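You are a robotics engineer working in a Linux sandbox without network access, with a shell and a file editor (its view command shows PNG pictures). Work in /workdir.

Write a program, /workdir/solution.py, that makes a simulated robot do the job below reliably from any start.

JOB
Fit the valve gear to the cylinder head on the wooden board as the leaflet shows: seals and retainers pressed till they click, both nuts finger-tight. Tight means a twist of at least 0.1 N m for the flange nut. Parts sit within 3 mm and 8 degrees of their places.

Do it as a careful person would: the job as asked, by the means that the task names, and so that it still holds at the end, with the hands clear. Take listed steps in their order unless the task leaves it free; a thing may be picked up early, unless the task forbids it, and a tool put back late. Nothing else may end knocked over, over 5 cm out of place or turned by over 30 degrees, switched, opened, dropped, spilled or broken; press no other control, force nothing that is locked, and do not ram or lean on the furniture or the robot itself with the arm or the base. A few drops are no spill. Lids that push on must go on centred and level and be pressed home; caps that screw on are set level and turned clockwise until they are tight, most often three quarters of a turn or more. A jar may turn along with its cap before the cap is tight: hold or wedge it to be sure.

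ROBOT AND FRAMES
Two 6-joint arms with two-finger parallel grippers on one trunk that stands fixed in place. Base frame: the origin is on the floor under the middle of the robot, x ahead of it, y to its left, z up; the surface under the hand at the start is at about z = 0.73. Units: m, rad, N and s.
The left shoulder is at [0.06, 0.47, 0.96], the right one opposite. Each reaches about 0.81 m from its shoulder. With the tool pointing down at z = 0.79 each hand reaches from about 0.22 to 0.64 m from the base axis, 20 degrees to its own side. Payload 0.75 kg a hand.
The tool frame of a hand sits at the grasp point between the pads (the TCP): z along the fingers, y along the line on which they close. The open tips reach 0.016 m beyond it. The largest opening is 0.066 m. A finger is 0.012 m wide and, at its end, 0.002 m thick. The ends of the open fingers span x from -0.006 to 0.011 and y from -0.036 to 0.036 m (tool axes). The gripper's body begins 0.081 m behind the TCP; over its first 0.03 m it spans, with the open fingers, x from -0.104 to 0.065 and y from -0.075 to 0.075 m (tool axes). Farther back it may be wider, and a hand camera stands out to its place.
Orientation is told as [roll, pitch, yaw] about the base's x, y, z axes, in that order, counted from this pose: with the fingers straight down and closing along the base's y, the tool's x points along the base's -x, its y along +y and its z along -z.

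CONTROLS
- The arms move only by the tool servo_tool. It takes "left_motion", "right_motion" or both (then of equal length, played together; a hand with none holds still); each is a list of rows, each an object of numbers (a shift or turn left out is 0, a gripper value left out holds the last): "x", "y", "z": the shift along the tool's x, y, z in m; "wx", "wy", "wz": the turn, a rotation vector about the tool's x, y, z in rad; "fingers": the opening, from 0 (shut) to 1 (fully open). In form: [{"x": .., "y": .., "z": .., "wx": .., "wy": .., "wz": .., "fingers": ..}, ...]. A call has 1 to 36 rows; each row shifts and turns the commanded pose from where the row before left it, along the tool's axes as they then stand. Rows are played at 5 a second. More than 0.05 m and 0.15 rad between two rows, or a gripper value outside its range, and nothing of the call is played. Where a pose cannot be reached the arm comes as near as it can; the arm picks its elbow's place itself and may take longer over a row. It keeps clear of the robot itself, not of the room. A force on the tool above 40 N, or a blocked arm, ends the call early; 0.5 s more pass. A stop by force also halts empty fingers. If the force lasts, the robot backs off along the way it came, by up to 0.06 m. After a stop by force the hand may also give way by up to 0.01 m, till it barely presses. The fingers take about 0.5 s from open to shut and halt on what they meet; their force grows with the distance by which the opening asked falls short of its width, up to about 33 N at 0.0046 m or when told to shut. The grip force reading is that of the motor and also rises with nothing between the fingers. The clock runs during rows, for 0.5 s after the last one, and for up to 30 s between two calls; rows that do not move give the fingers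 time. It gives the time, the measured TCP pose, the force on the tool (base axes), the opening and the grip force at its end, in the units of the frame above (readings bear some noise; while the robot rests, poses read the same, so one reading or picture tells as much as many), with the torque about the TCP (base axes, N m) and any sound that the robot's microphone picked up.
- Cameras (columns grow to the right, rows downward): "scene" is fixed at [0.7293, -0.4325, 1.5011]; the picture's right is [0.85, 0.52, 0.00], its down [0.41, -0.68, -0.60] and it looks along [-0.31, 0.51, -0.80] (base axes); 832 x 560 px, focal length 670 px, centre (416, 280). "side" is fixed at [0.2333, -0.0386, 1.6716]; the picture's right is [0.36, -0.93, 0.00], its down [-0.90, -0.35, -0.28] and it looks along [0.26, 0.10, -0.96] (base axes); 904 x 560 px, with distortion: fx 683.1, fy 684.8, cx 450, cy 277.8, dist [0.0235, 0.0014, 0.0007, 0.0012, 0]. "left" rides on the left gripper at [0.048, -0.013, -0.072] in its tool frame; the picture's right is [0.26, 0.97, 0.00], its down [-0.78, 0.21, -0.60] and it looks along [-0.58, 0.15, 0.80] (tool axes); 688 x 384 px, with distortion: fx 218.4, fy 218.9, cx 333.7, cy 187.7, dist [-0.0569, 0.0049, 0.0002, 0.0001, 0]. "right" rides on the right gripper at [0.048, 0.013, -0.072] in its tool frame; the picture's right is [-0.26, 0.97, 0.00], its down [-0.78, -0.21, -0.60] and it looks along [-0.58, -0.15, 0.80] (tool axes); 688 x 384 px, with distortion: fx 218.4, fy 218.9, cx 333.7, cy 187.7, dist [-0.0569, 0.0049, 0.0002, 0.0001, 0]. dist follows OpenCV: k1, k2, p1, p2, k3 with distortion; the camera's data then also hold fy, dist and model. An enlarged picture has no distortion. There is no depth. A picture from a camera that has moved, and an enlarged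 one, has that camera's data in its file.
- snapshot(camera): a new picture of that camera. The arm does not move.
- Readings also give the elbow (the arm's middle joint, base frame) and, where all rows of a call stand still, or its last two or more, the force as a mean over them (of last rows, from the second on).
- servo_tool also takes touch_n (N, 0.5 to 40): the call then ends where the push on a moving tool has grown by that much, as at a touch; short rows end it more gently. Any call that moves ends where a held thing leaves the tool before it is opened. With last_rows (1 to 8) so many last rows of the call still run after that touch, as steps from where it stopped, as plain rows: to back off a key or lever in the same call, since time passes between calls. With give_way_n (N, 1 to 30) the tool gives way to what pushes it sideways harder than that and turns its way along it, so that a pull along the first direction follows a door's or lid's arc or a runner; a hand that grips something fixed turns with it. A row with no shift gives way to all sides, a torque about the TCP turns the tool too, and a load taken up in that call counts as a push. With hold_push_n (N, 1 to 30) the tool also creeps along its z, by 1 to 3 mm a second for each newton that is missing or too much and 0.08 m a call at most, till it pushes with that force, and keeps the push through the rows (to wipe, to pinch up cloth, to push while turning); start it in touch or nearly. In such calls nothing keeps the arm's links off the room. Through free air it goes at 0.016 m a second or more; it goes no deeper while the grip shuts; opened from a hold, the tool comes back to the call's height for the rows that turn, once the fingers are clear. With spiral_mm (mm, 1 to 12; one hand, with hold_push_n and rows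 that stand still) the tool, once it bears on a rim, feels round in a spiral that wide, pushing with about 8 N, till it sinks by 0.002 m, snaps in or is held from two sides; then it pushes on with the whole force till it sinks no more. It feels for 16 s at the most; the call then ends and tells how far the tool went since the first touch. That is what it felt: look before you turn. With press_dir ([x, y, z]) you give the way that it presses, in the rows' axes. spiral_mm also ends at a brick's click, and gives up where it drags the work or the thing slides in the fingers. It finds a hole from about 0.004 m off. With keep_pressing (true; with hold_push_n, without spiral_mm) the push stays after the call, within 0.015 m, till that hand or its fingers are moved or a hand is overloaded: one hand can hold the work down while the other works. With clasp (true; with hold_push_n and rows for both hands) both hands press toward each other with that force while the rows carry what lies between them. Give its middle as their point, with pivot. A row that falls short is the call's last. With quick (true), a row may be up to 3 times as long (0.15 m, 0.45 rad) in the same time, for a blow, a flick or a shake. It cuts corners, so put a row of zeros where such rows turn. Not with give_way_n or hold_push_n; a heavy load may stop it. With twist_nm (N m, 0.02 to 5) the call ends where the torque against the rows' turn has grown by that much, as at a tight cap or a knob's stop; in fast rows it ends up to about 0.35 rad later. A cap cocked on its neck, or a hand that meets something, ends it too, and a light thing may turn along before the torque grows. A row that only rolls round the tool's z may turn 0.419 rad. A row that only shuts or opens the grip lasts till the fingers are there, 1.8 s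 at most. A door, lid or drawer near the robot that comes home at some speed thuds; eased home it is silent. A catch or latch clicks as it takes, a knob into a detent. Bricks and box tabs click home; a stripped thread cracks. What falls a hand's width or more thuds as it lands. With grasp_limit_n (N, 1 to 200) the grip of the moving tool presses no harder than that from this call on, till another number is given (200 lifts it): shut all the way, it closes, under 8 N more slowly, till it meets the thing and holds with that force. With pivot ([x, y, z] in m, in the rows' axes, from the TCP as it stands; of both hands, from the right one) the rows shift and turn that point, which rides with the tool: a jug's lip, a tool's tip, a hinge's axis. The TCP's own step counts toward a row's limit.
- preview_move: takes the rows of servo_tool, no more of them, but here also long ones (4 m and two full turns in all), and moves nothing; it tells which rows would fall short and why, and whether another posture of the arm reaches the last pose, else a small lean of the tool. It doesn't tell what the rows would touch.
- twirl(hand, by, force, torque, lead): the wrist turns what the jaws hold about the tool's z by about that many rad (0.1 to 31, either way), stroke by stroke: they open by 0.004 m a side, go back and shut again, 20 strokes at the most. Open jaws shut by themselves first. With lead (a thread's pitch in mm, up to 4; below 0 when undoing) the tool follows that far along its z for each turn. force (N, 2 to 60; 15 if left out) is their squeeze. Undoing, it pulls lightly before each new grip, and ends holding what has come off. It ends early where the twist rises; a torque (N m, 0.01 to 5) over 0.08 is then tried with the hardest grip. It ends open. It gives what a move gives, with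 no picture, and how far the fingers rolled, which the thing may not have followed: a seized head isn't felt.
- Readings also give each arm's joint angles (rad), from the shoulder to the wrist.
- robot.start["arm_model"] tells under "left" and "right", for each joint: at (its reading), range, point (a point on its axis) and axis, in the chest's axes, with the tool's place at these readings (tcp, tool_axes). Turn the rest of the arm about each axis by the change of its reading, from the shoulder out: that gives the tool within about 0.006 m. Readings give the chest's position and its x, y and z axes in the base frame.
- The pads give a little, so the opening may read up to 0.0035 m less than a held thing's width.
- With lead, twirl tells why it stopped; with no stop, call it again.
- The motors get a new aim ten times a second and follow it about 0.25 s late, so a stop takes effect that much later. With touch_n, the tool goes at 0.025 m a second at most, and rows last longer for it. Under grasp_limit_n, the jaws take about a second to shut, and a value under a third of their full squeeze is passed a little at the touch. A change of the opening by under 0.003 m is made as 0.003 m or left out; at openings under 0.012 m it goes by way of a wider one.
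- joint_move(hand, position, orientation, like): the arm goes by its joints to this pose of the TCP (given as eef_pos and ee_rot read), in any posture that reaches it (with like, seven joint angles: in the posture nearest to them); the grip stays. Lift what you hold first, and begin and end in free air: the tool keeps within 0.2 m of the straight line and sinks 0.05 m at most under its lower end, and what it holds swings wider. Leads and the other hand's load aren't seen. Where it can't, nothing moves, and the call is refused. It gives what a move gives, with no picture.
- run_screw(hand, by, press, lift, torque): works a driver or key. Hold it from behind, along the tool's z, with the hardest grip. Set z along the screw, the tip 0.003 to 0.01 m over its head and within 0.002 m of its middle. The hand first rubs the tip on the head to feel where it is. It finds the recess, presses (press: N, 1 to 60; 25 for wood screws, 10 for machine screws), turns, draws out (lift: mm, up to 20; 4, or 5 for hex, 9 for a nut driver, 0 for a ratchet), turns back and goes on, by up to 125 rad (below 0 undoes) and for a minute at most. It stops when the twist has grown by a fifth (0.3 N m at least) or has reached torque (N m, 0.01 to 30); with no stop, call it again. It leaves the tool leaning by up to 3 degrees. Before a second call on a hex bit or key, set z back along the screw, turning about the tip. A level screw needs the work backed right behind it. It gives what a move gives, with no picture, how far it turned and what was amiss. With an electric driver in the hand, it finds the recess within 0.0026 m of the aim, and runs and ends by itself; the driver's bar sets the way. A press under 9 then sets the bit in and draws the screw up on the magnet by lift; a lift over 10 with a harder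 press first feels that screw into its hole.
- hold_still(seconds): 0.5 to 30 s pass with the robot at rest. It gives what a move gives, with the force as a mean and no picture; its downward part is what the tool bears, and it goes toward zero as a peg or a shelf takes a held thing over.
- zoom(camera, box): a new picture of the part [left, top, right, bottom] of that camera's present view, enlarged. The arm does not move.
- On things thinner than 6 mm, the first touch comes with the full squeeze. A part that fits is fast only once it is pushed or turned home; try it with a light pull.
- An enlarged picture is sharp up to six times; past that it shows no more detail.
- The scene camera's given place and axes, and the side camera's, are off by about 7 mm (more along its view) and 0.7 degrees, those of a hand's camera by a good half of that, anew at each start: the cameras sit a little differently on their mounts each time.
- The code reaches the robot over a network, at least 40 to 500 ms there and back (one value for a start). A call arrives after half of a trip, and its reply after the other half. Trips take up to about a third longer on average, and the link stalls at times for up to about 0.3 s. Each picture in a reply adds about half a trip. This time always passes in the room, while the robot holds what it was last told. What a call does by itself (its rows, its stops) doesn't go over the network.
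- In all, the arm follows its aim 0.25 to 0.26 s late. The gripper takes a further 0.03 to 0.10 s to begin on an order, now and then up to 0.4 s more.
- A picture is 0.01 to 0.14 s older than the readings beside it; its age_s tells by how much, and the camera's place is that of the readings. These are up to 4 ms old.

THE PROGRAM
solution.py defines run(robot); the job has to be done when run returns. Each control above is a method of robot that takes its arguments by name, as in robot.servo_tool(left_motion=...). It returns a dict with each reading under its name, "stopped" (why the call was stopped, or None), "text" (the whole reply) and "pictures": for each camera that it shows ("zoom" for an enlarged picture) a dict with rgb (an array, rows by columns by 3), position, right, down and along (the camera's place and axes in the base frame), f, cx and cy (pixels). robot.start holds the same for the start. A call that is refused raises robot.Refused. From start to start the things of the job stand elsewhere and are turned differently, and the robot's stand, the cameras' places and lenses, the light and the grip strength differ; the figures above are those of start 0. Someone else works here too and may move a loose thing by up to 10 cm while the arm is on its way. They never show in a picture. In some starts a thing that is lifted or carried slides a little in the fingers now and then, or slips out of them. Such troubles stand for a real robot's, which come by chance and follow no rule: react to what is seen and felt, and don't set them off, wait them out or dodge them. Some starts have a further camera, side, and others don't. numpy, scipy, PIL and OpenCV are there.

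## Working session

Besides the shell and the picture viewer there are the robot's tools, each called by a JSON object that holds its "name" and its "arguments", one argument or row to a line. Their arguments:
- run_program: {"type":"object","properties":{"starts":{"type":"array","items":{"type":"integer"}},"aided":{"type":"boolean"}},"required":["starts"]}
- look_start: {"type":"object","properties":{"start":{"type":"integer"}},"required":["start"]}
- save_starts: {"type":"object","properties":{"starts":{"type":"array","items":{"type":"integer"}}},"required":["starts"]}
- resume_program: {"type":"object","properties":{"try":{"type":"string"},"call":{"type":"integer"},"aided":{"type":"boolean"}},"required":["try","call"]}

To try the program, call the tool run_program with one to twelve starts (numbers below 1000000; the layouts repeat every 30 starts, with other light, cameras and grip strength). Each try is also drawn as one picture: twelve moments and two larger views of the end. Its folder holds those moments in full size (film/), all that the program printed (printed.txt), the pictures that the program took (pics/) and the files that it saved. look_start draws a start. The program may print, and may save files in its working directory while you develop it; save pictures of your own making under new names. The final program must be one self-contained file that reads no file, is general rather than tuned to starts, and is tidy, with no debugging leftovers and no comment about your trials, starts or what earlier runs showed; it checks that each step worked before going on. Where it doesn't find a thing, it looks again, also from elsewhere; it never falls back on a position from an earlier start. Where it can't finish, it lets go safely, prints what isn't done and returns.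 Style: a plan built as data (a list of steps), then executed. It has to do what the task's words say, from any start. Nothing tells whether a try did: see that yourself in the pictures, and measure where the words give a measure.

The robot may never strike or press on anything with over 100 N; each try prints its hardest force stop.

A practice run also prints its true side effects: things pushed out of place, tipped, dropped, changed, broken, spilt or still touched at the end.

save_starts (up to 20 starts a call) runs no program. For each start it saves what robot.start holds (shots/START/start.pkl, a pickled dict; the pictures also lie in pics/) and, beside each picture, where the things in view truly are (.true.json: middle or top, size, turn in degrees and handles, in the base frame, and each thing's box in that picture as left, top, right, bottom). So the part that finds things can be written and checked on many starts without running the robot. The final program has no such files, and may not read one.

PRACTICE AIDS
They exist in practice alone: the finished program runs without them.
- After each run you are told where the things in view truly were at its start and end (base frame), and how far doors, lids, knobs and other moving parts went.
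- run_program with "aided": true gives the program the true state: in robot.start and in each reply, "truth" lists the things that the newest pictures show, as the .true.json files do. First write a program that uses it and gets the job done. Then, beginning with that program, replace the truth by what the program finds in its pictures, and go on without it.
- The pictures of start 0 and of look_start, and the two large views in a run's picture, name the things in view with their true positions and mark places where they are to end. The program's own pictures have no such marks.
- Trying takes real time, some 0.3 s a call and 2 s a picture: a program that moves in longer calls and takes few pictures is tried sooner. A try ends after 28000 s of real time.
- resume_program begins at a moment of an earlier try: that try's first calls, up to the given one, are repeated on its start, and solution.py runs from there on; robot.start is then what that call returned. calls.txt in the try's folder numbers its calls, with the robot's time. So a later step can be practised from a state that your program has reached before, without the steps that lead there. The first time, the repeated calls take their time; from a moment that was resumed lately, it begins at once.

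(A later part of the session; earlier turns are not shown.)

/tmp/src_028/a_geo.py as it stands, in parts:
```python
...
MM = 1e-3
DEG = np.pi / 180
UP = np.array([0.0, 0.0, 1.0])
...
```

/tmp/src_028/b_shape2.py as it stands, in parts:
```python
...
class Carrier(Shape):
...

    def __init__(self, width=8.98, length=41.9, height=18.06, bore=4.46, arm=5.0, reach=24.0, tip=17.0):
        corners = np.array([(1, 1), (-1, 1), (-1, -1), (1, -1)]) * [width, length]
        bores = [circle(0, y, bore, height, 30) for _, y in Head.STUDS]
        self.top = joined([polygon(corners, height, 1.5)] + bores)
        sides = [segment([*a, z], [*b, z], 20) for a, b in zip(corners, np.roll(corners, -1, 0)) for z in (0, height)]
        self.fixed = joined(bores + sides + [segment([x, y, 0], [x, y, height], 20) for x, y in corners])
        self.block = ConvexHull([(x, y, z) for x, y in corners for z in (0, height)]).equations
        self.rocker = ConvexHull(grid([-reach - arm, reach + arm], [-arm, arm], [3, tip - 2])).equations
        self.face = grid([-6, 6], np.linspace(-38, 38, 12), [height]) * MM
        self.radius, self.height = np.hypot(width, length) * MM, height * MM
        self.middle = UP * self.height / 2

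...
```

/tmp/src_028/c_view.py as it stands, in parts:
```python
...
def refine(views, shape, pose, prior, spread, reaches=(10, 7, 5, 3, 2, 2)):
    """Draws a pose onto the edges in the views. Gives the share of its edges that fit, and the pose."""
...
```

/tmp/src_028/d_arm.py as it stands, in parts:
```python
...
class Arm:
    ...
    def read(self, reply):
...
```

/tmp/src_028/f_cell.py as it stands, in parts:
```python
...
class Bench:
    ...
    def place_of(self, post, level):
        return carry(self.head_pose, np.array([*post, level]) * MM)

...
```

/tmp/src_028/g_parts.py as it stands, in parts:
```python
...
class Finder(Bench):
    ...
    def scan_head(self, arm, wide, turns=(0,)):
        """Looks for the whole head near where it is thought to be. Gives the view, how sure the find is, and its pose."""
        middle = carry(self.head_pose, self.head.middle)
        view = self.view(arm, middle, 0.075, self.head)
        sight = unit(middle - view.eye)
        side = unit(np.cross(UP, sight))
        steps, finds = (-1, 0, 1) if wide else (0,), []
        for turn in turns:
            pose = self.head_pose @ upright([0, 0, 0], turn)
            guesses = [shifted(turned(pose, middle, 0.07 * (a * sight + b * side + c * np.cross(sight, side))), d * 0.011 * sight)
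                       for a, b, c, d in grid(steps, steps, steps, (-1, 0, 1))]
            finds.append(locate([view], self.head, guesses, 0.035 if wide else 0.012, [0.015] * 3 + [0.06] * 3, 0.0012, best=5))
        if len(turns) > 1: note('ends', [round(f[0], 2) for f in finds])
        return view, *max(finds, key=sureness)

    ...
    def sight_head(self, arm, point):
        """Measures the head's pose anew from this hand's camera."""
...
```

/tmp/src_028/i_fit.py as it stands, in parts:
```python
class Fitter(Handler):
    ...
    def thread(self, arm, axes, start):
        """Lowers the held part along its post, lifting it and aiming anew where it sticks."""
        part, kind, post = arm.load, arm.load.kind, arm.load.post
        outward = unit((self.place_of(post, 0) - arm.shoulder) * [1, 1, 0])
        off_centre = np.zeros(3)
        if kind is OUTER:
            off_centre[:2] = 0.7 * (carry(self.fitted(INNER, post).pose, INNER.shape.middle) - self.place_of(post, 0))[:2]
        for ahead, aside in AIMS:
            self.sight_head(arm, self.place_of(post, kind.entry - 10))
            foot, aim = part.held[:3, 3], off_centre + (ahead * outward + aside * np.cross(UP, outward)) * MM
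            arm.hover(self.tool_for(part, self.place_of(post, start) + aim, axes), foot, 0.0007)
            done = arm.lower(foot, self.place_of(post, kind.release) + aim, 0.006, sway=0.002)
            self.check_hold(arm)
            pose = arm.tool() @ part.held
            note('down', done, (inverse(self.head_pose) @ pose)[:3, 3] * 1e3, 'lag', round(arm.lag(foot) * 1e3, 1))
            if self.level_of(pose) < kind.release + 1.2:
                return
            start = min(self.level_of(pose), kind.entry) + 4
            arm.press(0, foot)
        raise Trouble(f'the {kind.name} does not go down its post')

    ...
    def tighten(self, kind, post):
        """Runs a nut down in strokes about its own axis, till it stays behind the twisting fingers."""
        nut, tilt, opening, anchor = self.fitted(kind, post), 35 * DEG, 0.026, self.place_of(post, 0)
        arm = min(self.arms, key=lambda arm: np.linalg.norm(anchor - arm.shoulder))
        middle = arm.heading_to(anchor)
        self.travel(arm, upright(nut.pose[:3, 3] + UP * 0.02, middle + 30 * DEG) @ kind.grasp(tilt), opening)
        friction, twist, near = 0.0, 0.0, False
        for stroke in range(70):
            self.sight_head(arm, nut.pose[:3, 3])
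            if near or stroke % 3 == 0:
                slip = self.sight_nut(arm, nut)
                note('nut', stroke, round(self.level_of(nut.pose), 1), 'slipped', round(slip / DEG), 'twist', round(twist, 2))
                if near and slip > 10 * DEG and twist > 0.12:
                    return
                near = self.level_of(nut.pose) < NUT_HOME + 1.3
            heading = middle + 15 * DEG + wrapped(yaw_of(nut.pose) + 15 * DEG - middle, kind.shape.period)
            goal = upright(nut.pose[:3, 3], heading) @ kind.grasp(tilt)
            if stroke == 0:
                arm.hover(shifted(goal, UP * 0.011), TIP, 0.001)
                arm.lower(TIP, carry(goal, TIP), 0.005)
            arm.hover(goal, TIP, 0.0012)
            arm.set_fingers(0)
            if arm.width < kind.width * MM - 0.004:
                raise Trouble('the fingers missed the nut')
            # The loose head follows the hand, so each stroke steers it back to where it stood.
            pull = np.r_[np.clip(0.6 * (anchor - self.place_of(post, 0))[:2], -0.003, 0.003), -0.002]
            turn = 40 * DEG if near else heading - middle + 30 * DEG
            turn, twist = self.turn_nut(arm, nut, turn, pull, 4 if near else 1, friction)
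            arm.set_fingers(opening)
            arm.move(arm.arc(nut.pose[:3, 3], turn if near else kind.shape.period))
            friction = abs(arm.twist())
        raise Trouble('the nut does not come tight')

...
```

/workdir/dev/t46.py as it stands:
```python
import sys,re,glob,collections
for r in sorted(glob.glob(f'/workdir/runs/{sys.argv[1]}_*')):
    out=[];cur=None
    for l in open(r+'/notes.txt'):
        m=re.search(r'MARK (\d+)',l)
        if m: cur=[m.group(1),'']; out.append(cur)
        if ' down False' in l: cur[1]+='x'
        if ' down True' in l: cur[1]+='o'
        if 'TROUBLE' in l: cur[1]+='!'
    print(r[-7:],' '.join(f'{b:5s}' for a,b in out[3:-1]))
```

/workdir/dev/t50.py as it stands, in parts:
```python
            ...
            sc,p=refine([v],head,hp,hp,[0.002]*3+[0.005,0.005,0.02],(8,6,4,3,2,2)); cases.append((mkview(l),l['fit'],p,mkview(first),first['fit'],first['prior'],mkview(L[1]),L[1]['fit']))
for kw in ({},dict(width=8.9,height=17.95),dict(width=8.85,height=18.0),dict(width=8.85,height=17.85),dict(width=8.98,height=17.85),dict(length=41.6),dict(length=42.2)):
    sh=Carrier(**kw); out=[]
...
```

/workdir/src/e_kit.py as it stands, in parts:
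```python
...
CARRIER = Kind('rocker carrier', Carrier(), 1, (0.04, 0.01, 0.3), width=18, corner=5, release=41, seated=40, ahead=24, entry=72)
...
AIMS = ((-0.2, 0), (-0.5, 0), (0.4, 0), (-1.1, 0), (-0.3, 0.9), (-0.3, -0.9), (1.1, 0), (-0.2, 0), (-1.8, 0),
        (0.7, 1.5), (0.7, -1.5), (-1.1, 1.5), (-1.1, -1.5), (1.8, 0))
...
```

```bash
cd /workdir && python3 - <<'EOF'
import re
def sub(f,a,b):
    s=open(f).read(); assert s.count(a)==1,(f,a,s.count(a)); open(f,'w').write(s.replace(a,b))
sub('src/b_shape2.py','height=18.06','height=17.85')
sub('src/i_fit.py','''        for ahead, aside in AIMS:
            self.sight_head(arm, self.place_of(post, kind.entry - 10))
            foot, aim = part.held[:3, 3], off_centre + (ahead * outward + aside * np.cross(UP, outward)) * MM
''','''        for attempt, (ahead, aside) in enumerate(AIMS):
            self.sight_head(arm, self.place_of(post, kind.entry - 10))
            if kind is CARRIER:
                off_centre = self.head_pose[:3, 1] * (0, 1.2, -1.2)[attempt % 3] * MM
            foot, aim = part.held[:3, 3], off_centre + (ahead * outward + aside * np.cross(UP, outward)) * MM
''')
sub('src/i_fit.py','friction, twist, near = 0.0, 0.0, False','friction, twist, near, slips = 0.0, 0.0, False, 0')
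sub('src/i_fit.py','''                if near and slip > 10 * DEG and twist > 0.12:
                    return
''','''                if near and slip > 10 * DEG and twist > 0.12:
                    slips += 1
                    if twist > 0.24 or slips == 3:
                        return
''')
sub('src/i_fit.py','turn = 40 * DEG if near else heading - middle + 30 * DEG','turn = min(40 * DEG, heading - middle + 42 * DEG) if near else heading - middle + 30 * DEG')
sub('src/g_parts.py','''        steps, finds = (-1, 0, 1) if wide else (0,), []
        for turn in turns:
''','''        steps, spread = (-1, 0, 1) if wide else (0,), [0.015] * 3 + [0.06] * 3
        finds = [refine([view], self.head, self.head_pose, self.head_pose, spread)]
        for turn in turns:
''')
sub('src/g_parts.py','0.035 if wide else 0.012, [0.015] * 3 + [0.06] * 3, 0.0012, best=5))','0.035 if wide else 0.012, spread, 0.0012, best=5))')
EOF
dev/mk.sh e18; cat dev/e18.py; ls; ls runs 2>/dev/null | tail -3
```

```text
def run(robot):
    if 'BLOB' in globals(): B=restore(robot,BLOB); first=int(STATE.split()[0])
    else: B=Fitter(Spy(robot)); first=0
    try:
        for i,step in list(enumerate(make_plan()))[first:globals().get('LAST')]:
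            mark(B,f'{i} {step.title}')
            if not carry_out(B,step):
                note('GAVE UP'); print('GAVE UP'); carry_out(B,make_plan()[-1]); break
        else: note('DONE'); print('DONE')
    except Exception: note(traceback.format_exc()); print(traceback.format_exc()[-600:])
    finally:
        pickle.dump(dict(LOG=LOG,CALLS=CALLS,STATES=STATES,NOTES=NOTES,start=B.link.start),open('log.pkl','wb')); open('notes.txt','w').write('\n'.join(NOTES))
dev
pics
runs
shots
solution.py
src
start0
v
028_start20
028_start21
028_start22
```

{"name": "run_program", "arguments": {
  "starts": [13,22,23,25,26,27]
}}

```text
start 13: the program ran to its end; ended at 2193 s after 1221 calls; force stops 0; side effects: none; picture: runs/029_start13/film.png
truly, at the start (base frame, m): spring seat middle [0.479, 0.127, 0.752], turned -90.0 degrees; inner valve spring middle [0.536, 0.127, 0.759], turned -90.0 degrees; outer valve spring middle [0.536, 0.18, 0.759], turned -90.0 degrees; spring seat middle [0.479, -0.097, 0.752], turned -90.0 degrees; inner valve spring middle [0.536, -0.097, 0.759], turned -90.0 degrees; outer valve spring middle [0.536, -0.15, 0.759], turned -90.0 degrees; rocker carrier middle [0.595, -0.168, 0.751], turned -90.0 degrees; stem seal middle [0.479, 0.175, 0.748], turned -90.0 degrees; spring retainer middle [0.597, 0.123, 0.748], turned -90.0 degrees; flange nut middle [0.479, 0.22, 0.748], turned -90.0 degrees; stem seal middle [0.479, -0.145, 0.748], turned -90.0 degrees; spring retainer middle [0.597, -0.093, 0.748], turned -90.0 degrees; flange nut middle [0.479, -0.19, 0.748], turned -90.0 degrees; lapped cylinder head middle [0.54, 0.016, 0.806], turned -90.0 degrees; parts board middle [0.539, 0.015, 0.742], turned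 -90.0 degrees; float bowl middle [0.482, -0.27, 0.752], turned -90.0 degrees
truly, at the end (base frame, m): spring seat middle [0.565, 0.014, 0.8], turned -149.0 degrees; inner valve spring middle [0.564, 0.014, 0.817], turned -126.0 degrees; outer valve spring middle [0.563, 0.014, 0.817], turned -179.0 degrees; spring seat middle [0.517, 0.013, 0.8], turned -121.0 degrees; inner valve spring middle [0.517, 0.014, 0.817], turned -110.0 degrees; outer valve spring middle [0.516, 0.014, 0.817], turned -98.0 degrees; rocker carrier middle [0.54, 0.013, 0.847], turned -90.0 degrees; stem seal middle [0.565, 0.014, 0.814], turned -174.0 degrees; spring retainer middle [0.565, 0.014, 0.835], turned -88.0 degrees; flange nut middle [0.541, 0.045, 0.862], turned -137.0 degrees; stem seal middle [0.517, 0.013, 0.814], turned -30.0 degrees; spring retainer middle [0.517, 0.013, 0.835], turned -119.0 degrees; flange nut middle [0.541, -0.019, 0.862], turned -64.0 degrees; jet baffle middle [0.467, -0.34, 0.735], turned -90.0 degrees; float bowl middle [0.482, -0.27, 0.752], turned -90.0 degrees; bowl nut middle [0.527, -0.335, 0.737], turned -90.0 degrees
DONE

start 22: the program ran to its end; ended at 2145 s after 1294 calls; force stops 0; side effects: none; picture: runs/029_start22/film.png
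truly, at the start (base frame, m): spring seat middle [0.479, 0.127, 0.752], turned -90.0 degrees; inner valve spring middle [0.536, 0.127, 0.759], turned -90.0 degrees; outer valve spring middle [0.536, 0.18, 0.759], turned -90.0 degrees; spring seat middle [0.479, -0.097, 0.752], turned -90.0 degrees; inner valve spring middle [0.536, -0.097, 0.759], turned -90.0 degrees; outer valve spring middle [0.536, -0.15, 0.759], turned -90.0 degrees; rocker carrier middle [0.595, -0.168, 0.751], turned -90.0 degrees; stem seal middle [0.479, 0.175, 0.748], turned -90.0 degrees; spring retainer middle [0.597, 0.123, 0.748], turned -90.0 degrees; flange nut middle [0.479, 0.22, 0.748], turned -90.0 degrees; stem seal middle [0.479, -0.145, 0.748], turned -90.0 degrees; spring retainer middle [0.597, -0.093, 0.748], turned -90.0 degrees; flange nut middle [0.479, -0.19, 0.748], turned -90.0 degrees; float bowl middle [0.482, -0.27, 0.752], turned -90.0 degrees; lapped cylinder head middle [0.541, 0.016, 0.806], turned -90.0 degrees; parts board middle [0.539, 0.015, 0.742], turned -90.0 degrees
truly, at the end (base frame, m): spring seat middle [0.569, 0.012, 0.8], turned -150.0 degrees; inner valve spring middle [0.521, 0.013, 0.817], turned -98.0 degrees; outer valve spring middle [0.571, 0.013, 0.817], turned -175.0 degrees; spring seat middle [0.521, 0.013, 0.8], turned -130.0 degrees; inner valve spring middle [0.57, 0.012, 0.817], turned -133.0 degrees; outer valve spring middle [0.522, 0.013, 0.817], turned -109.0 degrees; rocker carrier middle [0.545, 0.013, 0.847], turned -91.0 degrees; stem seal middle [0.568, 0.012, 0.814], turned -174.0 degrees; spring retainer middle [0.568, 0.012, 0.835], turned -88.0 degrees; flange nut middle [0.545, 0.044, 0.862], turned -133.0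 degrees; stem seal middle [0.52, 0.013, 0.814], turned -33.0 degrees; spring retainer middle [0.52, 0.013, 0.835], turned -128.0 degrees; flange nut middle [0.544, -0.02, 0.862], turned -122.0 degrees; jet baffle middle [0.467, -0.34, 0.735], turned -90.0 degrees; float bowl middle [0.482, -0.27, 0.752], turned -90.0 degrees; bowl nut middle [0.527, -0.335, 0.737], turned -90.0 degrees
fit inner spring 1 of 2: the inner spring is not where it was seen
DONE

start 23: the program ran to its end; ended at 2179 s after 1307 calls; force stops 0; side effects: none; picture: runs/029_start23/film.png
truly, at the start (base frame, m): spring seat middle [0.479, 0.127, 0.752], turned -90.0 degrees; inner valve spring middle [0.536, 0.127, 0.759], turned -90.0 degrees; outer valve spring middle [0.536, 0.18, 0.759], turned -90.0 degrees; spring seat middle [0.479, -0.097, 0.752], turned -90.0 degrees; inner valve spring middle [0.536, -0.097, 0.759], turned -90.0 degrees; outer valve spring middle [0.536, -0.15, 0.759], turned -90.0 degrees; rocker carrier middle [0.595, -0.168, 0.751], turned -90.0 degrees; stem seal middle [0.479, 0.175, 0.748], turned -90.0 degrees; spring retainer middle [0.597, 0.123, 0.748], turned -90.0 degrees; flange nut middle [0.479, 0.22, 0.748], turned -90.0 degrees; stem seal middle [0.479, -0.145, 0.748], turned -90.0 degrees; spring retainer middle [0.597, -0.093, 0.748], turned -90.0 degrees; flange nut middle [0.479, -0.19, 0.748], turned -90.0 degrees; lapped cylinder head middle [0.541, 0.016, 0.806], turned -90.0 degrees; parts board middle [0.539, 0.015, 0.742], turned -90.0 degrees; float bowl middle [0.482, -0.27, 0.752], turned -90.0 degrees
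truly, at the end (base frame, m): spring seat middle [0.563, 0.011, 0.8], turned -136.0 degrees; inner valve spring middle [0.563, 0.011, 0.817], turned -129.0 degrees; outer valve spring middle [0.562, 0.012, 0.817], turned -172.0 degrees; spring seat middle [0.516, 0.011, 0.8], turned -127.0 degrees; inner valve spring middle [0.515, 0.011, 0.817], turned -95.0 degrees; outer valve spring middle [0.514, 0.012, 0.817], turned -95.0 degrees; rocker carrier middle [0.539, 0.011, 0.847], turned -90.0 degrees; stem seal middle [0.564, 0.011, 0.814], turned -177.0 degrees; spring retainer middle [0.564, 0.011, 0.835], turned -94.0 degrees; flange nut middle [0.54, 0.043, 0.862], turned -133.0 degrees; stem seal middle [0.516, 0.011, 0.814], turned -32.0 degrees; spring retainer middle [0.516, 0.011, 0.835], turned -115.0 degrees; flange nut middle [0.54, -0.021, 0.862], turned -123.0 degrees; jet baffle middle [0.467, -0.34, 0.735], turned -90.0 degrees; float bowl middle [0.482, -0.27, 0.752], turned -90.0 degrees; bowl nut middle [0.527, -0.335, 0.737], turned -90.0 degrees
DONE

start 25: the program ran to its end; ended at 2325 s after 1228 calls; force stops 0; side effects: none; picture: runs/029_start25/film.png
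truly, at the start (base frame, m): spring seat middle [0.479, 0.127, 0.752], turned -90.0 degrees; inner valve spring middle [0.536, 0.127, 0.759], turned -90.0 degrees; outer valve spring middle [0.536, 0.18, 0.759], turned -90.0 degrees; spring seat middle [0.479, -0.097, 0.752], turned -90.0 degrees; inner valve spring middle [0.536, -0.097, 0.759], turned -90.0 degrees; outer valve spring middle [0.536, -0.15, 0.759], turned -90.0 degrees; rocker carrier middle [0.595, -0.168, 0.751], turned -90.0 degrees; stem seal middle [0.479, 0.175, 0.748], turned -90.0 degrees; spring retainer middle [0.597, 0.123, 0.748], turned -90.0 degrees; flange nut middle [0.479, 0.22, 0.748], turned -90.0 degrees; stem seal middle [0.479, -0.145, 0.748], turned -90.0 degrees; spring retainer middle [0.597, -0.093, 0.748], turned -90.0 degrees; flange nut middle [0.479, -0.19, 0.748], turned -90.0 degrees; lapped cylinder head middle [0.541, 0.016, 0.806], turned -90.0 degrees; float bowl middle [0.482, -0.27, 0.752], turned -90.0 degrees; parts board middle [0.539, 0.015, 0.742], turned -90.0 degrees
truly, at the end (base frame, m): spring seat middle [0.563, 0.014, 0.8], turned -142.0 degrees; inner valve spring middle [0.562, 0.014, 0.817], turned -121.0 degrees; outer valve spring middle [0.561, 0.013, 0.817], turned -121.0 degrees; spring seat middle [0.516, 0.013, 0.8], turned -141.0 degrees; inner valve spring middle [0.516, 0.013, 0.817], turned -124.0 degrees; outer valve spring middle [0.515, 0.014, 0.817], turned -110.0 degrees; rocker carrier middle [0.539, 0.013, 0.847], turned -89.0 degrees; stem seal middle [0.563, 0.014, 0.814], turned -173.0 degrees; spring retainer middle [0.563, 0.014, 0.835], turned -89.0 degrees; flange nut middle [0.539, 0.046, 0.862], turned -137.0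 degrees; stem seal middle [0.515, 0.013, 0.814], turned -48.0 degrees; spring retainer middle [0.515, 0.013, 0.835], turned -114.0 degrees; flange nut middle [0.54, -0.018, 0.862], turned -60.0 degrees; jet baffle middle [0.467, -0.34, 0.735], turned -90.0 degrees; float bowl middle [0.482, -0.27, 0.752], turned -90.0 degrees; bowl nut middle [0.527, -0.335, 0.737], turned -90.0 degrees
DONE

start 26: the program ran to its end; ended at 1941 s after 1251 calls; force stops 0; side effects: none; picture: runs/029_start26/film.png
truly, at the start (base frame, m): spring seat middle [0.479, 0.127, 0.752], turned -90.0 degrees; inner valve spring middle [0.536, 0.127, 0.759], turned -90.0 degrees; outer valve spring middle [0.536, 0.18, 0.759], turned -90.0 degrees; spring seat middle [0.479, -0.097, 0.752], turned -90.0 degrees; inner valve spring middle [0.536, -0.097, 0.759], turned -90.0 degrees; outer valve spring middle [0.536, -0.15, 0.759], turned -90.0 degrees; rocker carrier middle [0.595, -0.168, 0.751], turned -90.0 degrees; stem seal middle [0.479, 0.175, 0.748], turned -90.0 degrees; spring retainer middle [0.597, 0.123, 0.748], turned -90.0 degrees; flange nut middle [0.479, 0.22, 0.748], turned -90.0 degrees; stem seal middle [0.479, -0.145, 0.748], turned -90.0 degrees; spring retainer middle [0.597, -0.093, 0.748], turned -90.0 degrees; flange nut middle [0.479, -0.19, 0.748], turned -90.0 degrees; lapped cylinder head middle [0.541, 0.016, 0.806], turned -90.0 degrees; parts board middle [0.539, 0.015, 0.742], turned -90.0 degrees; float bowl middle [0.482, -0.27, 0.752], turned -90.0 degrees
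truly, at the end (base frame, m): spring seat middle [0.563, 0.016, 0.8], turned -48.0 degrees; inner valve spring middle [0.563, 0.016, 0.817], turned -72.0 degrees; outer valve spring middle [0.561, 0.017, 0.817], turned -36.0 degrees; spring seat middle [0.515, 0.016, 0.8], turned -148.0 degrees; inner valve spring middle [0.515, 0.016, 0.817], turned -120.0 degrees; outer valve spring middle [0.514, 0.017, 0.817], turned -156.0 degrees; rocker carrier middle [0.539, 0.015, 0.847], turned -89.0 degrees; stem seal middle [0.564, 0.016, 0.814], turned -144.0 degrees; spring retainer middle [0.564, 0.016, 0.835], turned -58.0 degrees; flange nut middle [0.539, 0.048, 0.862], turned -138.0 degrees; stem seal middle [0.516, 0.015, 0.814], turned -155.0 degrees; spring retainer middle [0.516, 0.015, 0.835], turned -122.0 degrees; flange nut middle [0.54, -0.016, 0.862], turned -121.0 degrees; jet baffle middle [0.467, -0.34, 0.735], turned -90.0 degrees; float bowl middle [0.482, -0.27, 0.752], turned -90.0 degrees; bowl nut middle [0.527, -0.335, 0.737], turned -90.0 degrees
DONE

start 27: the program ran to its end; ended at 2811 s after 1374 calls; force stops 0; side effects: none; picture: runs/029_start27/film.png
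truly, at the start (base frame, m): spring seat middle [0.479, 0.127, 0.752], turned -90.0 degrees; inner valve spring middle [0.536, 0.127, 0.759], turned -90.0 degrees; outer valve spring middle [0.536, 0.18, 0.759], turned -90.0 degrees; spring seat middle [0.479, -0.097, 0.752], turned -90.0 degrees; inner valve spring middle [0.536, -0.097, 0.759], turned -90.0 degrees; outer valve spring middle [0.536, -0.15, 0.759], turned -90.0 degrees; rocker carrier middle [0.595, -0.168, 0.751], turned -90.0 degrees; stem seal middle [0.479, 0.175, 0.748], turned -90.0 degrees; spring retainer middle [0.597, 0.123, 0.748], turned -90.0 degrees; flange nut middle [0.479, 0.22, 0.748], turned -90.0 degrees; stem seal middle [0.479, -0.145, 0.748], turned -90.0 degrees; spring retainer middle [0.597, -0.093, 0.748], turned -90.0 degrees; flange nut middle [0.479, -0.19, 0.748], turned -90.0 degrees; lapped cylinder head middle [0.541, 0.016, 0.806], turned -90.0 degrees; parts board middle [0.539, 0.015, 0.742], turned -90.0 degrees; float bowl middle [0.482, -0.27, 0.752], turned -90.0 degrees
truly, at the end (base frame, m): spring seat middle [0.564, 0.008, 0.8], turned -165.0 degrees; inner valve spring middle [0.564, 0.008, 0.817], turned -126.0 degrees; outer valve spring middle [0.563, 0.008, 0.817], turned 170.0 degrees; spring seat middle [0.517, 0.01, 0.8], turned -89.0 degrees; inner valve spring middle [0.516, 0.01, 0.817], turned -79.0 degrees; outer valve spring middle [0.515, 0.011, 0.817], turned -43.0 degrees; rocker carrier middle [0.54, 0.008, 0.847], turned -93.0 degrees; stem seal middle [0.564, 0.007, 0.814], turned -176.0 degrees; spring retainer middle [0.564, 0.007, 0.835], turned -91.0 degrees; flange nut middle [0.542, 0.04, 0.862], turned -143.0 degrees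; stem seal middle [0.516, 0.01, 0.814], turned -48.0 degrees; spring retainer middle [0.516, 0.01, 0.835], turned -127.0 degrees; flange nut middle [0.539, -0.024, 0.862], turned -67.0 degrees; jet baffle middle [0.467, -0.34, 0.735], turned -90.0 degrees; float bowl middle [0.482, -0.27, 0.752], turned -90.0 degrees; bowl nut middle [0.527, -0.335, 0.737], turned -90.0 degrees
fit inner spring 2 of 2: the inner spring is not where it was seen
DONE
```

```bash
cd /workdir && python3 dev/t46.py 029; for s in 13 22 23 25 26 27; do echo == $s; grep -E "TROUBLE|STOP|HEARD" runs/029_start$s/notes.txt | grep -v snap | cut -c1-150; grep -E " nut [0-9]+ .*slipped" runs/029_start$s/notes.txt | awk '{ if ($8>0.1) print }' ; done
```

```text
start13 xo    o     o     o     o     xo    o     o     o     o     o     o     o    
start22 o     o     xo    o     !o    o     xo    o     xo    o     xo    o     o    
start23 o     o     o     o     o     o     xxxxxxo xxo   o     o     o     o     o    
start25 o     o     o     o     ooooo o     o     o     o     o     xo    oo    o    
start26 o     o     o     o     o     o     xo    xxo   xxo   o     o     o     o    
start27 o     o     o     o     o     !xo   xxo   o     o     o     o     o     o    
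== 13
 883 nut 39 58.3 slipped 16 twist 0.32
1211 nut 39 58.4 slipped 5 twist 0.4
1219 nut 40 58.4 slipped 19 twist 0.38
== 22
 289 TROUBLE the inner spring is not where it was seen
 875 nut 30 59.7 slipped 0 twist 0.13
 946 nut 38 58.2 slipped 3 twist 0.16
 954 nut 39 58.0 slipped 18 twist 0.24
 963 nut 40 57.8 slipped 19 twist 0.31
1284 nut 39 58.5 slipped 7 twist 0.34
1292 nut 40 58.3 slipped 13 twist 0.32
== 23
 979 nut 39 58.0 slipped 12 twist 0.29
1296 nut 39 58.4 slipped 6 twist 0.36
1305 nut 40 58.5 slipped 12 twist 0.39
== 25
 911 nut 39 58.3 slipped 18 twist 0.29
1218 nut 39 58.4 slipped 7 twist 0.29
1226 nut 40 58.3 slipped 13 twist 0.33
== 26
 664 nut 3 65.3 slipped 0 twist 0.11
 795 nut 24 60.8 slipped 0 twist 0.13
 918 nut 39 58.3 slipped 8 twist 0.28
 926 nut 40 58.0 slipped 18 twist 0.3
1240 nut 39 58.4 slipped 16 twist 0.21
1249 nut 40 58.2 slipped 13 twist 0.34
== 27
 345 TROUBLE the inner spring is not where it was seen
1013 nut 39 58.3 slipped 15 twist 0.36
1364 nut 39 58.4 slipped 8 twist 0.21
1372 nut 40 58.1 slipped 17 twist 0.38
```

View /workdir/runs/029_start27/film.png

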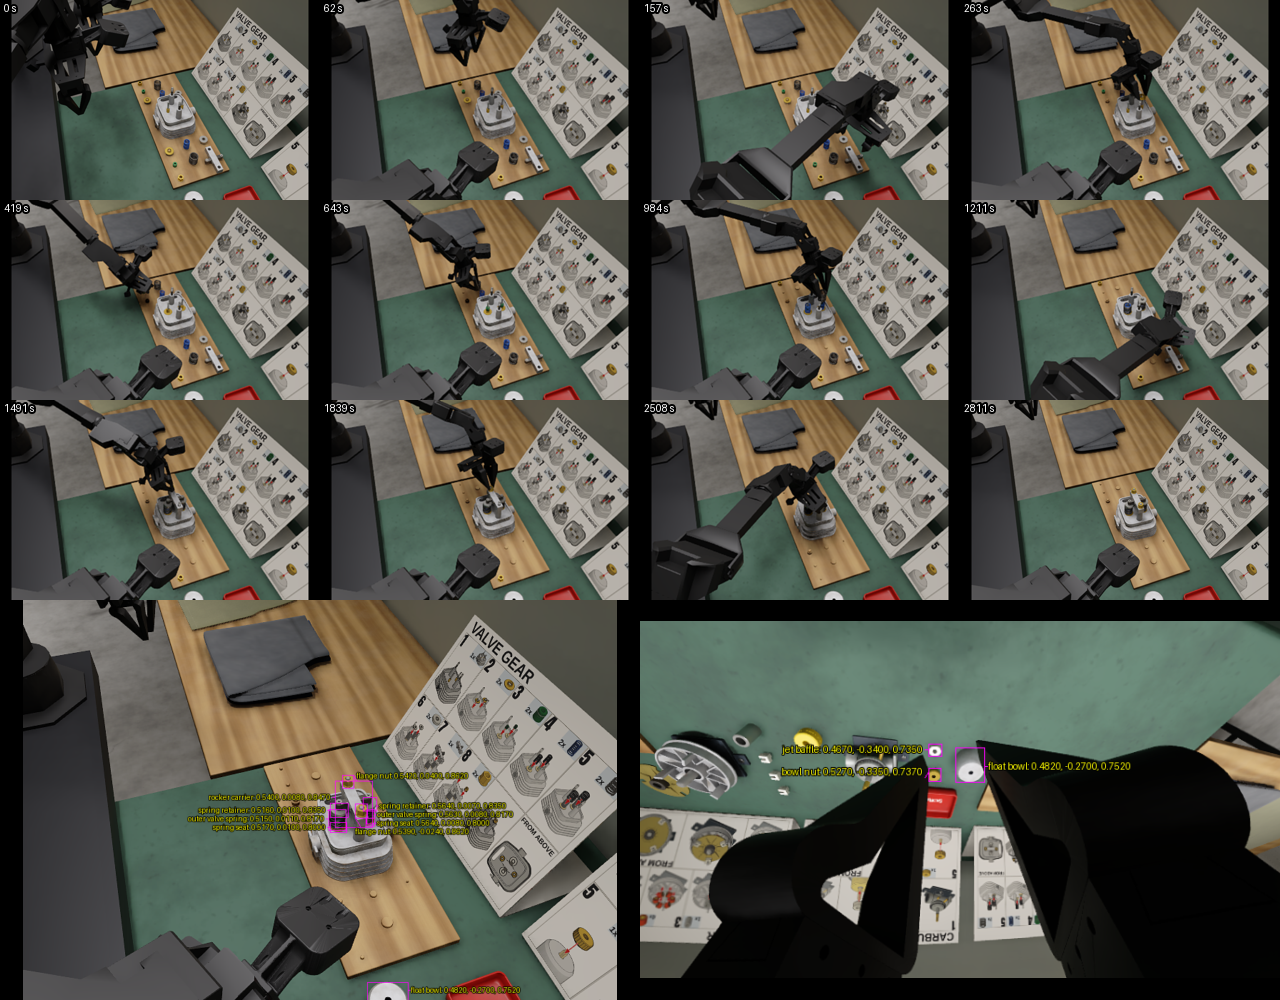

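```bash
cd /workdir && awk '/MARK 7 /,/MARK 8 /' runs/029_start25/notes.txt | grep -v hover | cut -c1-170 | head -90
```

```text
 263 MARK 7 fit inner spring 1 of 2
 263 choose inner spring (24.0, 0.0) [(2.8, 'l', 30), (3.2, 'l', 35), (3.7, 'r', 35)]
 267 see 0.6 0 [ -0.3  -0.8   0.2   0.    0.5 804.9]
 269 see 0.56 0 [ 0.1 -0.   0.3  0.6  0.8 14.7]
 275   at [-0.2  0.3 -0.2  0.2  8.2 -3.2]
 277 hold 0.56 0.017 [17.4 -0.1 34.6] [ -0.7   0.4   0.9  -1.4  -1.4 -14.9]
 278 bring 0.8 309
 280 hold 0.63 0.017 [17.3 -0.2 34.8] [-0.1 -0.1  0.3  2.5 -0.1 -2.1]
 281 head 0.65 [-0.2  0.3  0.2 -0.5 -0.5 -1.1]
 304 hold 0.54 0.017 [17.2 -0.1 34.8] [ -0.    0.1  -0.  -24.9  -2.  -38.1]
 304 down True [23.4  0.4  4.6] lag -0.1
 306 head 0.62 [-0.1  0.2  0.1 -0.6 -1.1  0.2]
 313 hold 0.56 0.017 [18.  -0.  34.4] [  0.7   0.   -0.4 -15.9  36.  -25.7]
 313 down True [23.9 -0.4  4.7] lag 5.1
 315 head 0.63 [-0.3  0.3 -0.1 -0.  -0.1  6. ]
 319 hold 0.58 0.017 [18.  -0.  34.3] [ 0.1 -0.  -0.1  1.8  1.4  2.1]
 319 down True [23.5 -0.9  5.2] lag 2.1
 321 head 0.61 [-0.   0.   0.1 -0.9 -0.6 -0.6]
 326 hold 0.57 0.017 [17.9  0.  34.3] [ -0.1   0.    0.1  -7.9  -2.3 -10.6]
 326 down True [23.1 -0.   4.9] lag 0.1
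 328 head 0.62 [-0.9  0.8 -0.1 -0.6 -0.5 11.4]
 339 hold 0.58 0.017 [16.2 -0.2 32.9] [ -1.7  -0.2  -1.4  16.7 -30.4  19.6]
 339 down True [24.  -0.8  1.6] lag -8.9
 342 head 0.67 [ 0.6 -0.2 -0.1 -0.6  0.3  2.4]
 343 on post 0.57 [23.5  0.1  1.9] [-0.3 -0.8]
 343 MARK 8 fit inner spring 2 of 2
```

```bash
cd /workdir && awk '/MARK 7 /,/MARK 8 /' runs/029_start22/notes.txt | grep -v hover | cut -c1-250 | head -24; grep parts runs/029_start22/notes.txt; echo; awk '/MARK 8 /,/MARK 9 /' runs/029_start27/notes.txt | grep -v hover | cut -c1-250 | head -24;  grep parts runs/029_start27/notes.txt
```

```text
 282 MARK 7 fit inner spring 1 of 2
 282 choose inner spring (24.0, 0.0) [(2.8, 'l', 30), (3.4, 'l', 35), (3.7, 'r', 40)]
 286 see 0.42 0 [   -0.2    -0.6     0.1     1.4     1.8 -2256.4]
 287 see 0.17 -12 [   11.     -2.6     0.5    -1.2    -1.4 -2315.9]
 289 see 0.25 0 [-0.6  0.1  0.2 -0.5 -0.7  4.5]
 289 TROUBLE the inner spring is not where it was seen
 293 ends [0.68, 0.68, 0.53]
 293 find head 0.68 [ 0.1  0.8  0.2 -0.6  0.8 -2.2]
 303 parts [('inng', 538, 133, 740, np.float64(0.5))]
 303 choose inner spring (24.0, 0.0) [(3.7, 'r', 40), (3.9, 'r', 35), (4.9, 'l', 35)]
 305 see 0.58 0 [  -1.    -1.1    1.    -1.8   -3.  -745.8]
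 307 see 0.62 0 [  0.1  -0.3   0.9  -2.7  -2.3 -31.7]
 314   at [ 0.1  0.7  0.6 -1.4 -1.4  0.3]
 316 hold 0.59 0.0171 [19.5  0.4 30. ] [ -1.6   0.5  -0.5 -15.1  38.   10.8]
 317 bring 0.6 57
 319 hold 0.71 0.0171 [19.4  0.3 30. ] [ -0.   -0.1   0.  -24.8  -0.4 -28.9]
 320 head 0.74 [-0.5 -1.   0.2 -0.3  0.4  1.3]
 339 hold 0.66 0.0171 [19.4  0.3 30. ] [ 0.  -0.1 -0.1 10.5 -0.9  7.6]
 339 down True [24.1 -0.7  1.7] lag -2.7
 342 head 0.72 [ 0.2  0.2 -0.1  0.6 -0.   1.1]
 343 on post 0.57 [23.6 -0.4  1.8] [ 0.3 -6.2]
 343 MARK 8 fit inner spring 2 of 2
  66 parts [('spat', 484, -91, 748, 0.54), ('spat', 481, 133, 748, 0.34), ('stal', 484, -139, 740, 0.47), ('stal', 480, 180, 740, 0.55), ('inng', 541, -91, 740, 0.52), ('inng', 538, 133, 740, 0.58), ('oung', 537, 186, 740, 0.59), ('oung', 541, -144, 740, 0.57), ('reer', 599, 130, 740, 0.76), ('reer', 603, -87, 740, 0.7), ('roer', 600, -162, 740, 0.86), ('flut', 481, 225, 740, 0.62), ('flut', 484, -184, 740, 0.37)]
  80 parts [('spat', 481, 132, 748, 0.65), ('spat', 484, -91, 748, 0.62), ('stal', 485, -139, 740, 0.81), ('stal', 481, 180, 740, 0.79), ('inng', 538, 133, 740, 0.66), ('inng', 541, -91, 740, 0.6), ('oung', 537, 186, 740, 0.67), ('oung', 541, -144, 740, 0.65), ('reer', 599, 130, 740, 0.84), ('reer', 601, -87, 740, 0.82), ('roer', 600, -162, 740, 0.94), ('flut', 481, 225, 740, 0.86), ('flut', 483, -184, 740, 0.79)]
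 303 parts [('inng', 538, 133, 740, np.float64(0.5))]

 338 MARK 8 fit inner spring 2 of 2
 338 choose inner spring (-24.0, 0.0) [(2.4, 'r', 30), (3.0, 'r', 35), (3.1, 'r', 25)]
 342 see 0.22 0 [  -1.7    1.    -0.4    0.7   -2.2 2311.4]
 343 see 0.36 -12 [    8.8     8.5     0.5    -0.4     0.6 -2435.4]
 345 see 0.29 -12 [  2.1   3.3  -0.1   0.8  -0.3 -17.8]
 345 TROUBLE the inner spring is not where it was seen
 349 ends [0.71, 0.71, 0.52]
 349 find head 0.71 [ 0.9 -0.4 -0.7 -0.9 -0.6  3.9]
 359 parts [('inng', 533, -98, 739, np.float64(0.46))]
 359 choose inner spring (-24.0, 0.0) [(4.5, 'r', 35), (4.6, 'r', 25), (5.2, 'r', 40)]
 363 see 0.42 0 [   -1.7     1.4    -0.3     1.9     0.3 -3065.9]
 364 see 0.41 -12 [  12.4    4.     0.4   -0.1   -0.2 3112.3]
 366 see 0.36 0 [ -0.1   0.3   0.6  -0.    1.2 -79.3]
 376   at [ 0.8  0.1  0.4  1.1 -1.4  0.4]
 378 hold 0.51 0.0171 [17.1 -0.3 33.7] [ -2.2   0.3   0.7  -7.7   5.8 -20.9]
 379 bring 0.3 27
 381 hold 0.53 0.0171 [16.9 -0.2 34.2] [-0.2  0.   0.5  5.   0.5 11.5]
 382 head 0.71 [-0.8  0.6  0.4  0.1  0.2 -1.7]
 397 hold 0.5 0.0171 [17.2 -0.2 34.2] [ 0.2  0.1  0.  -8.3 17.2 -6.4]
 397 down False [-24.4   2.2  23.9] lag 6.7
 399 head 0.68 [ 0.2  0.4  0.1  0.1  0.8 -0. ]
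 416 hold 0.43 0.0171 [17.1 -0.1 34.2] [-0.1  0.   0.1 11.3 -0.9 15.2]
 416 down True [-24.5  -0.4   3.4] lag 3.3
 419 head 0.7 [ 0.1 -0.3  0.   0.3  1.4  0.3]
  66 parts [('spat', 476, -98, 747, 0.55), ('spat', 476, 128, 747, 0.49), ('stal', 476, -145, 739, 0.61), ('stal', 476, 176, 739, 0.51), ('inng', 533, -98, 739, 0.56), ('inng', 533, 128, 739, 0.49), ('oung', 533, 181, 739, 0.51), ('oung', 533, -150, 739, 0.58), ('reer', 594, 125, 739, 0.63), ('reer', 594, -94, 739, 0.72), ('roer', 592, -169, 739, 0.87), ('flut', 477, 221, 739, 0.6), ('flut', 476, -190, 739, 0.34)]
  80 parts [('spat', 476, 128, 747, 0.57), ('spat', 476, -98, 747, 0.63), ('stal', 477, -146, 739, 0.81), ('stal', 477, 176, 739, 0.71), ('inng', 533, -98, 739, 0.64), ('inng', 533, 128, 739, 0.59), ('oung', 533, 181, 739, 0.59), ('oung', 531, -152, 739, 0.72), ('reer', 594, 124, 739, 0.78), ('reer', 594, -94, 739, 0.8), ('roer', 592, -169, 739, 0.95), ('flut', 476, 219, 739, 0.78), ('flut', 475, -190, 739, 0.8)]
 359 parts [('inng', 533, -98, 739, np.float64(0.46))]
```

```bash
cd /workdir/dev && cat sh.py lib.py | head -80
```

```text
# sh.py RUN calls(comma / a-b) cols width [crop] [raw]
from lib import *
D=pickle.load(open(f'/workdir/runs/{sys.argv[1]}/log.pkl','rb')); want=[]
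for s in sys.argv[2].split(','):
    want+=[s] if not s[0].isdigit() else range(int(s.split('-')[0]),int(s.split('-')[-1])+1)
ims=[]; crop=int(sys.argv[5]) if len(sys.argv)>5 else 688
for l in D['LOG']:
    if l['call'] in want or l['tag'].split()[-1] in want:
        v=mkview(l); P=v.trace(unpack(l['shape']),l['fit'])[0] if 'fit' in l and len(sys.argv)<7 else np.zeros((0,3))
        im=draw(v,P,1,g=.6); w=im.shape[1]; im=im[:,w//2-crop//2:w//2+crop//2].copy()
        ims.append(label(im,f"{l['call']} {l['tag'][-6:]} {l.get('score',0):.2f}"))
mont(ims,int(sys.argv[3]),'/workdir/v/a.png',int(sys.argv[4]))
import glob,pickle,time,json,sys,os
exec(''.join(open(f).read() for f in sorted(glob.glob('/workdir/src/[a-z]_*.py'))))
np.set_printoptions(precision=4,suppress=True,linewidth=200)
def draw(v,P,scale=1,im=None,col=(0,0,255),g=1.):
    if im is None: im=cv2.resize((255*(v.image[...,::-1]/255)**g).astype(np.uint8),None,fx=scale,fy=scale,interpolation=cv2.INTER_CUBIC)
    for u in (v.project(P)+.5)*scale-.5:
        if np.abs(u).max()<5000: cv2.circle(im,(int(round(u[0]*8)),int(round(u[1]*8))),7,col,-1,cv2.LINE_AA,3)
    return im
def mont(ims,cols,out,w=None):
    if w: ims=[cv2.resize(i,(w,int(i.shape[0]*w/i.shape[1])),interpolation=cv2.INTER_AREA) for i in ims]
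    h=max(i.shape[0] for i in ims); W=max(i.shape[1] for i in ims); ims=[np.pad(i,((0,h-i.shape[0]),(0,W-i.shape[1]),(0,0))) for i in ims]
    while len(ims)%cols: ims.append(ims[0]*0)
    cv2.imwrite(out,np.vstack([np.hstack(ims[i:i+cols]) for i in range(0,len(ims),cols)]))
def label(im,t): cv2.putText(im,str(t),(3,16),0,.55,(0,255,255),1,cv2.LINE_AA); return im
def note(*a): print(*a)
def keep(*a,**k): pass
def unpack(x): return Fingers(x[1]) if x[0]=='F' else Head() if x[0]=='H' else KINDS[x[1]].shape
def mkview(l): return View(dict(l['pic'],rgb=cv2.imdecode(l['pic']['jpg'],1)) if 'jpg' in l['pic'] else l['pic'],l['pose'],[(unpack(s),p) for s,p in l.get('screens',[])])
```

```bash
cd /workdir/dev && python3 sh.py 029_start27 342-366 3 460 400 && cp ../v/a.png ../v/b.png && python3 sh.py 029_start22 286-289 3 460 400 && python3 -c "
import cv2,numpy as np
a=cv2.imread('/workdir/v/a.png');b=cv2.imread('/workdir/v/b.png');cv2.imwrite('/workdir/v/a.png',np.vstack([b,a]))"
```

```text
(no output)
```

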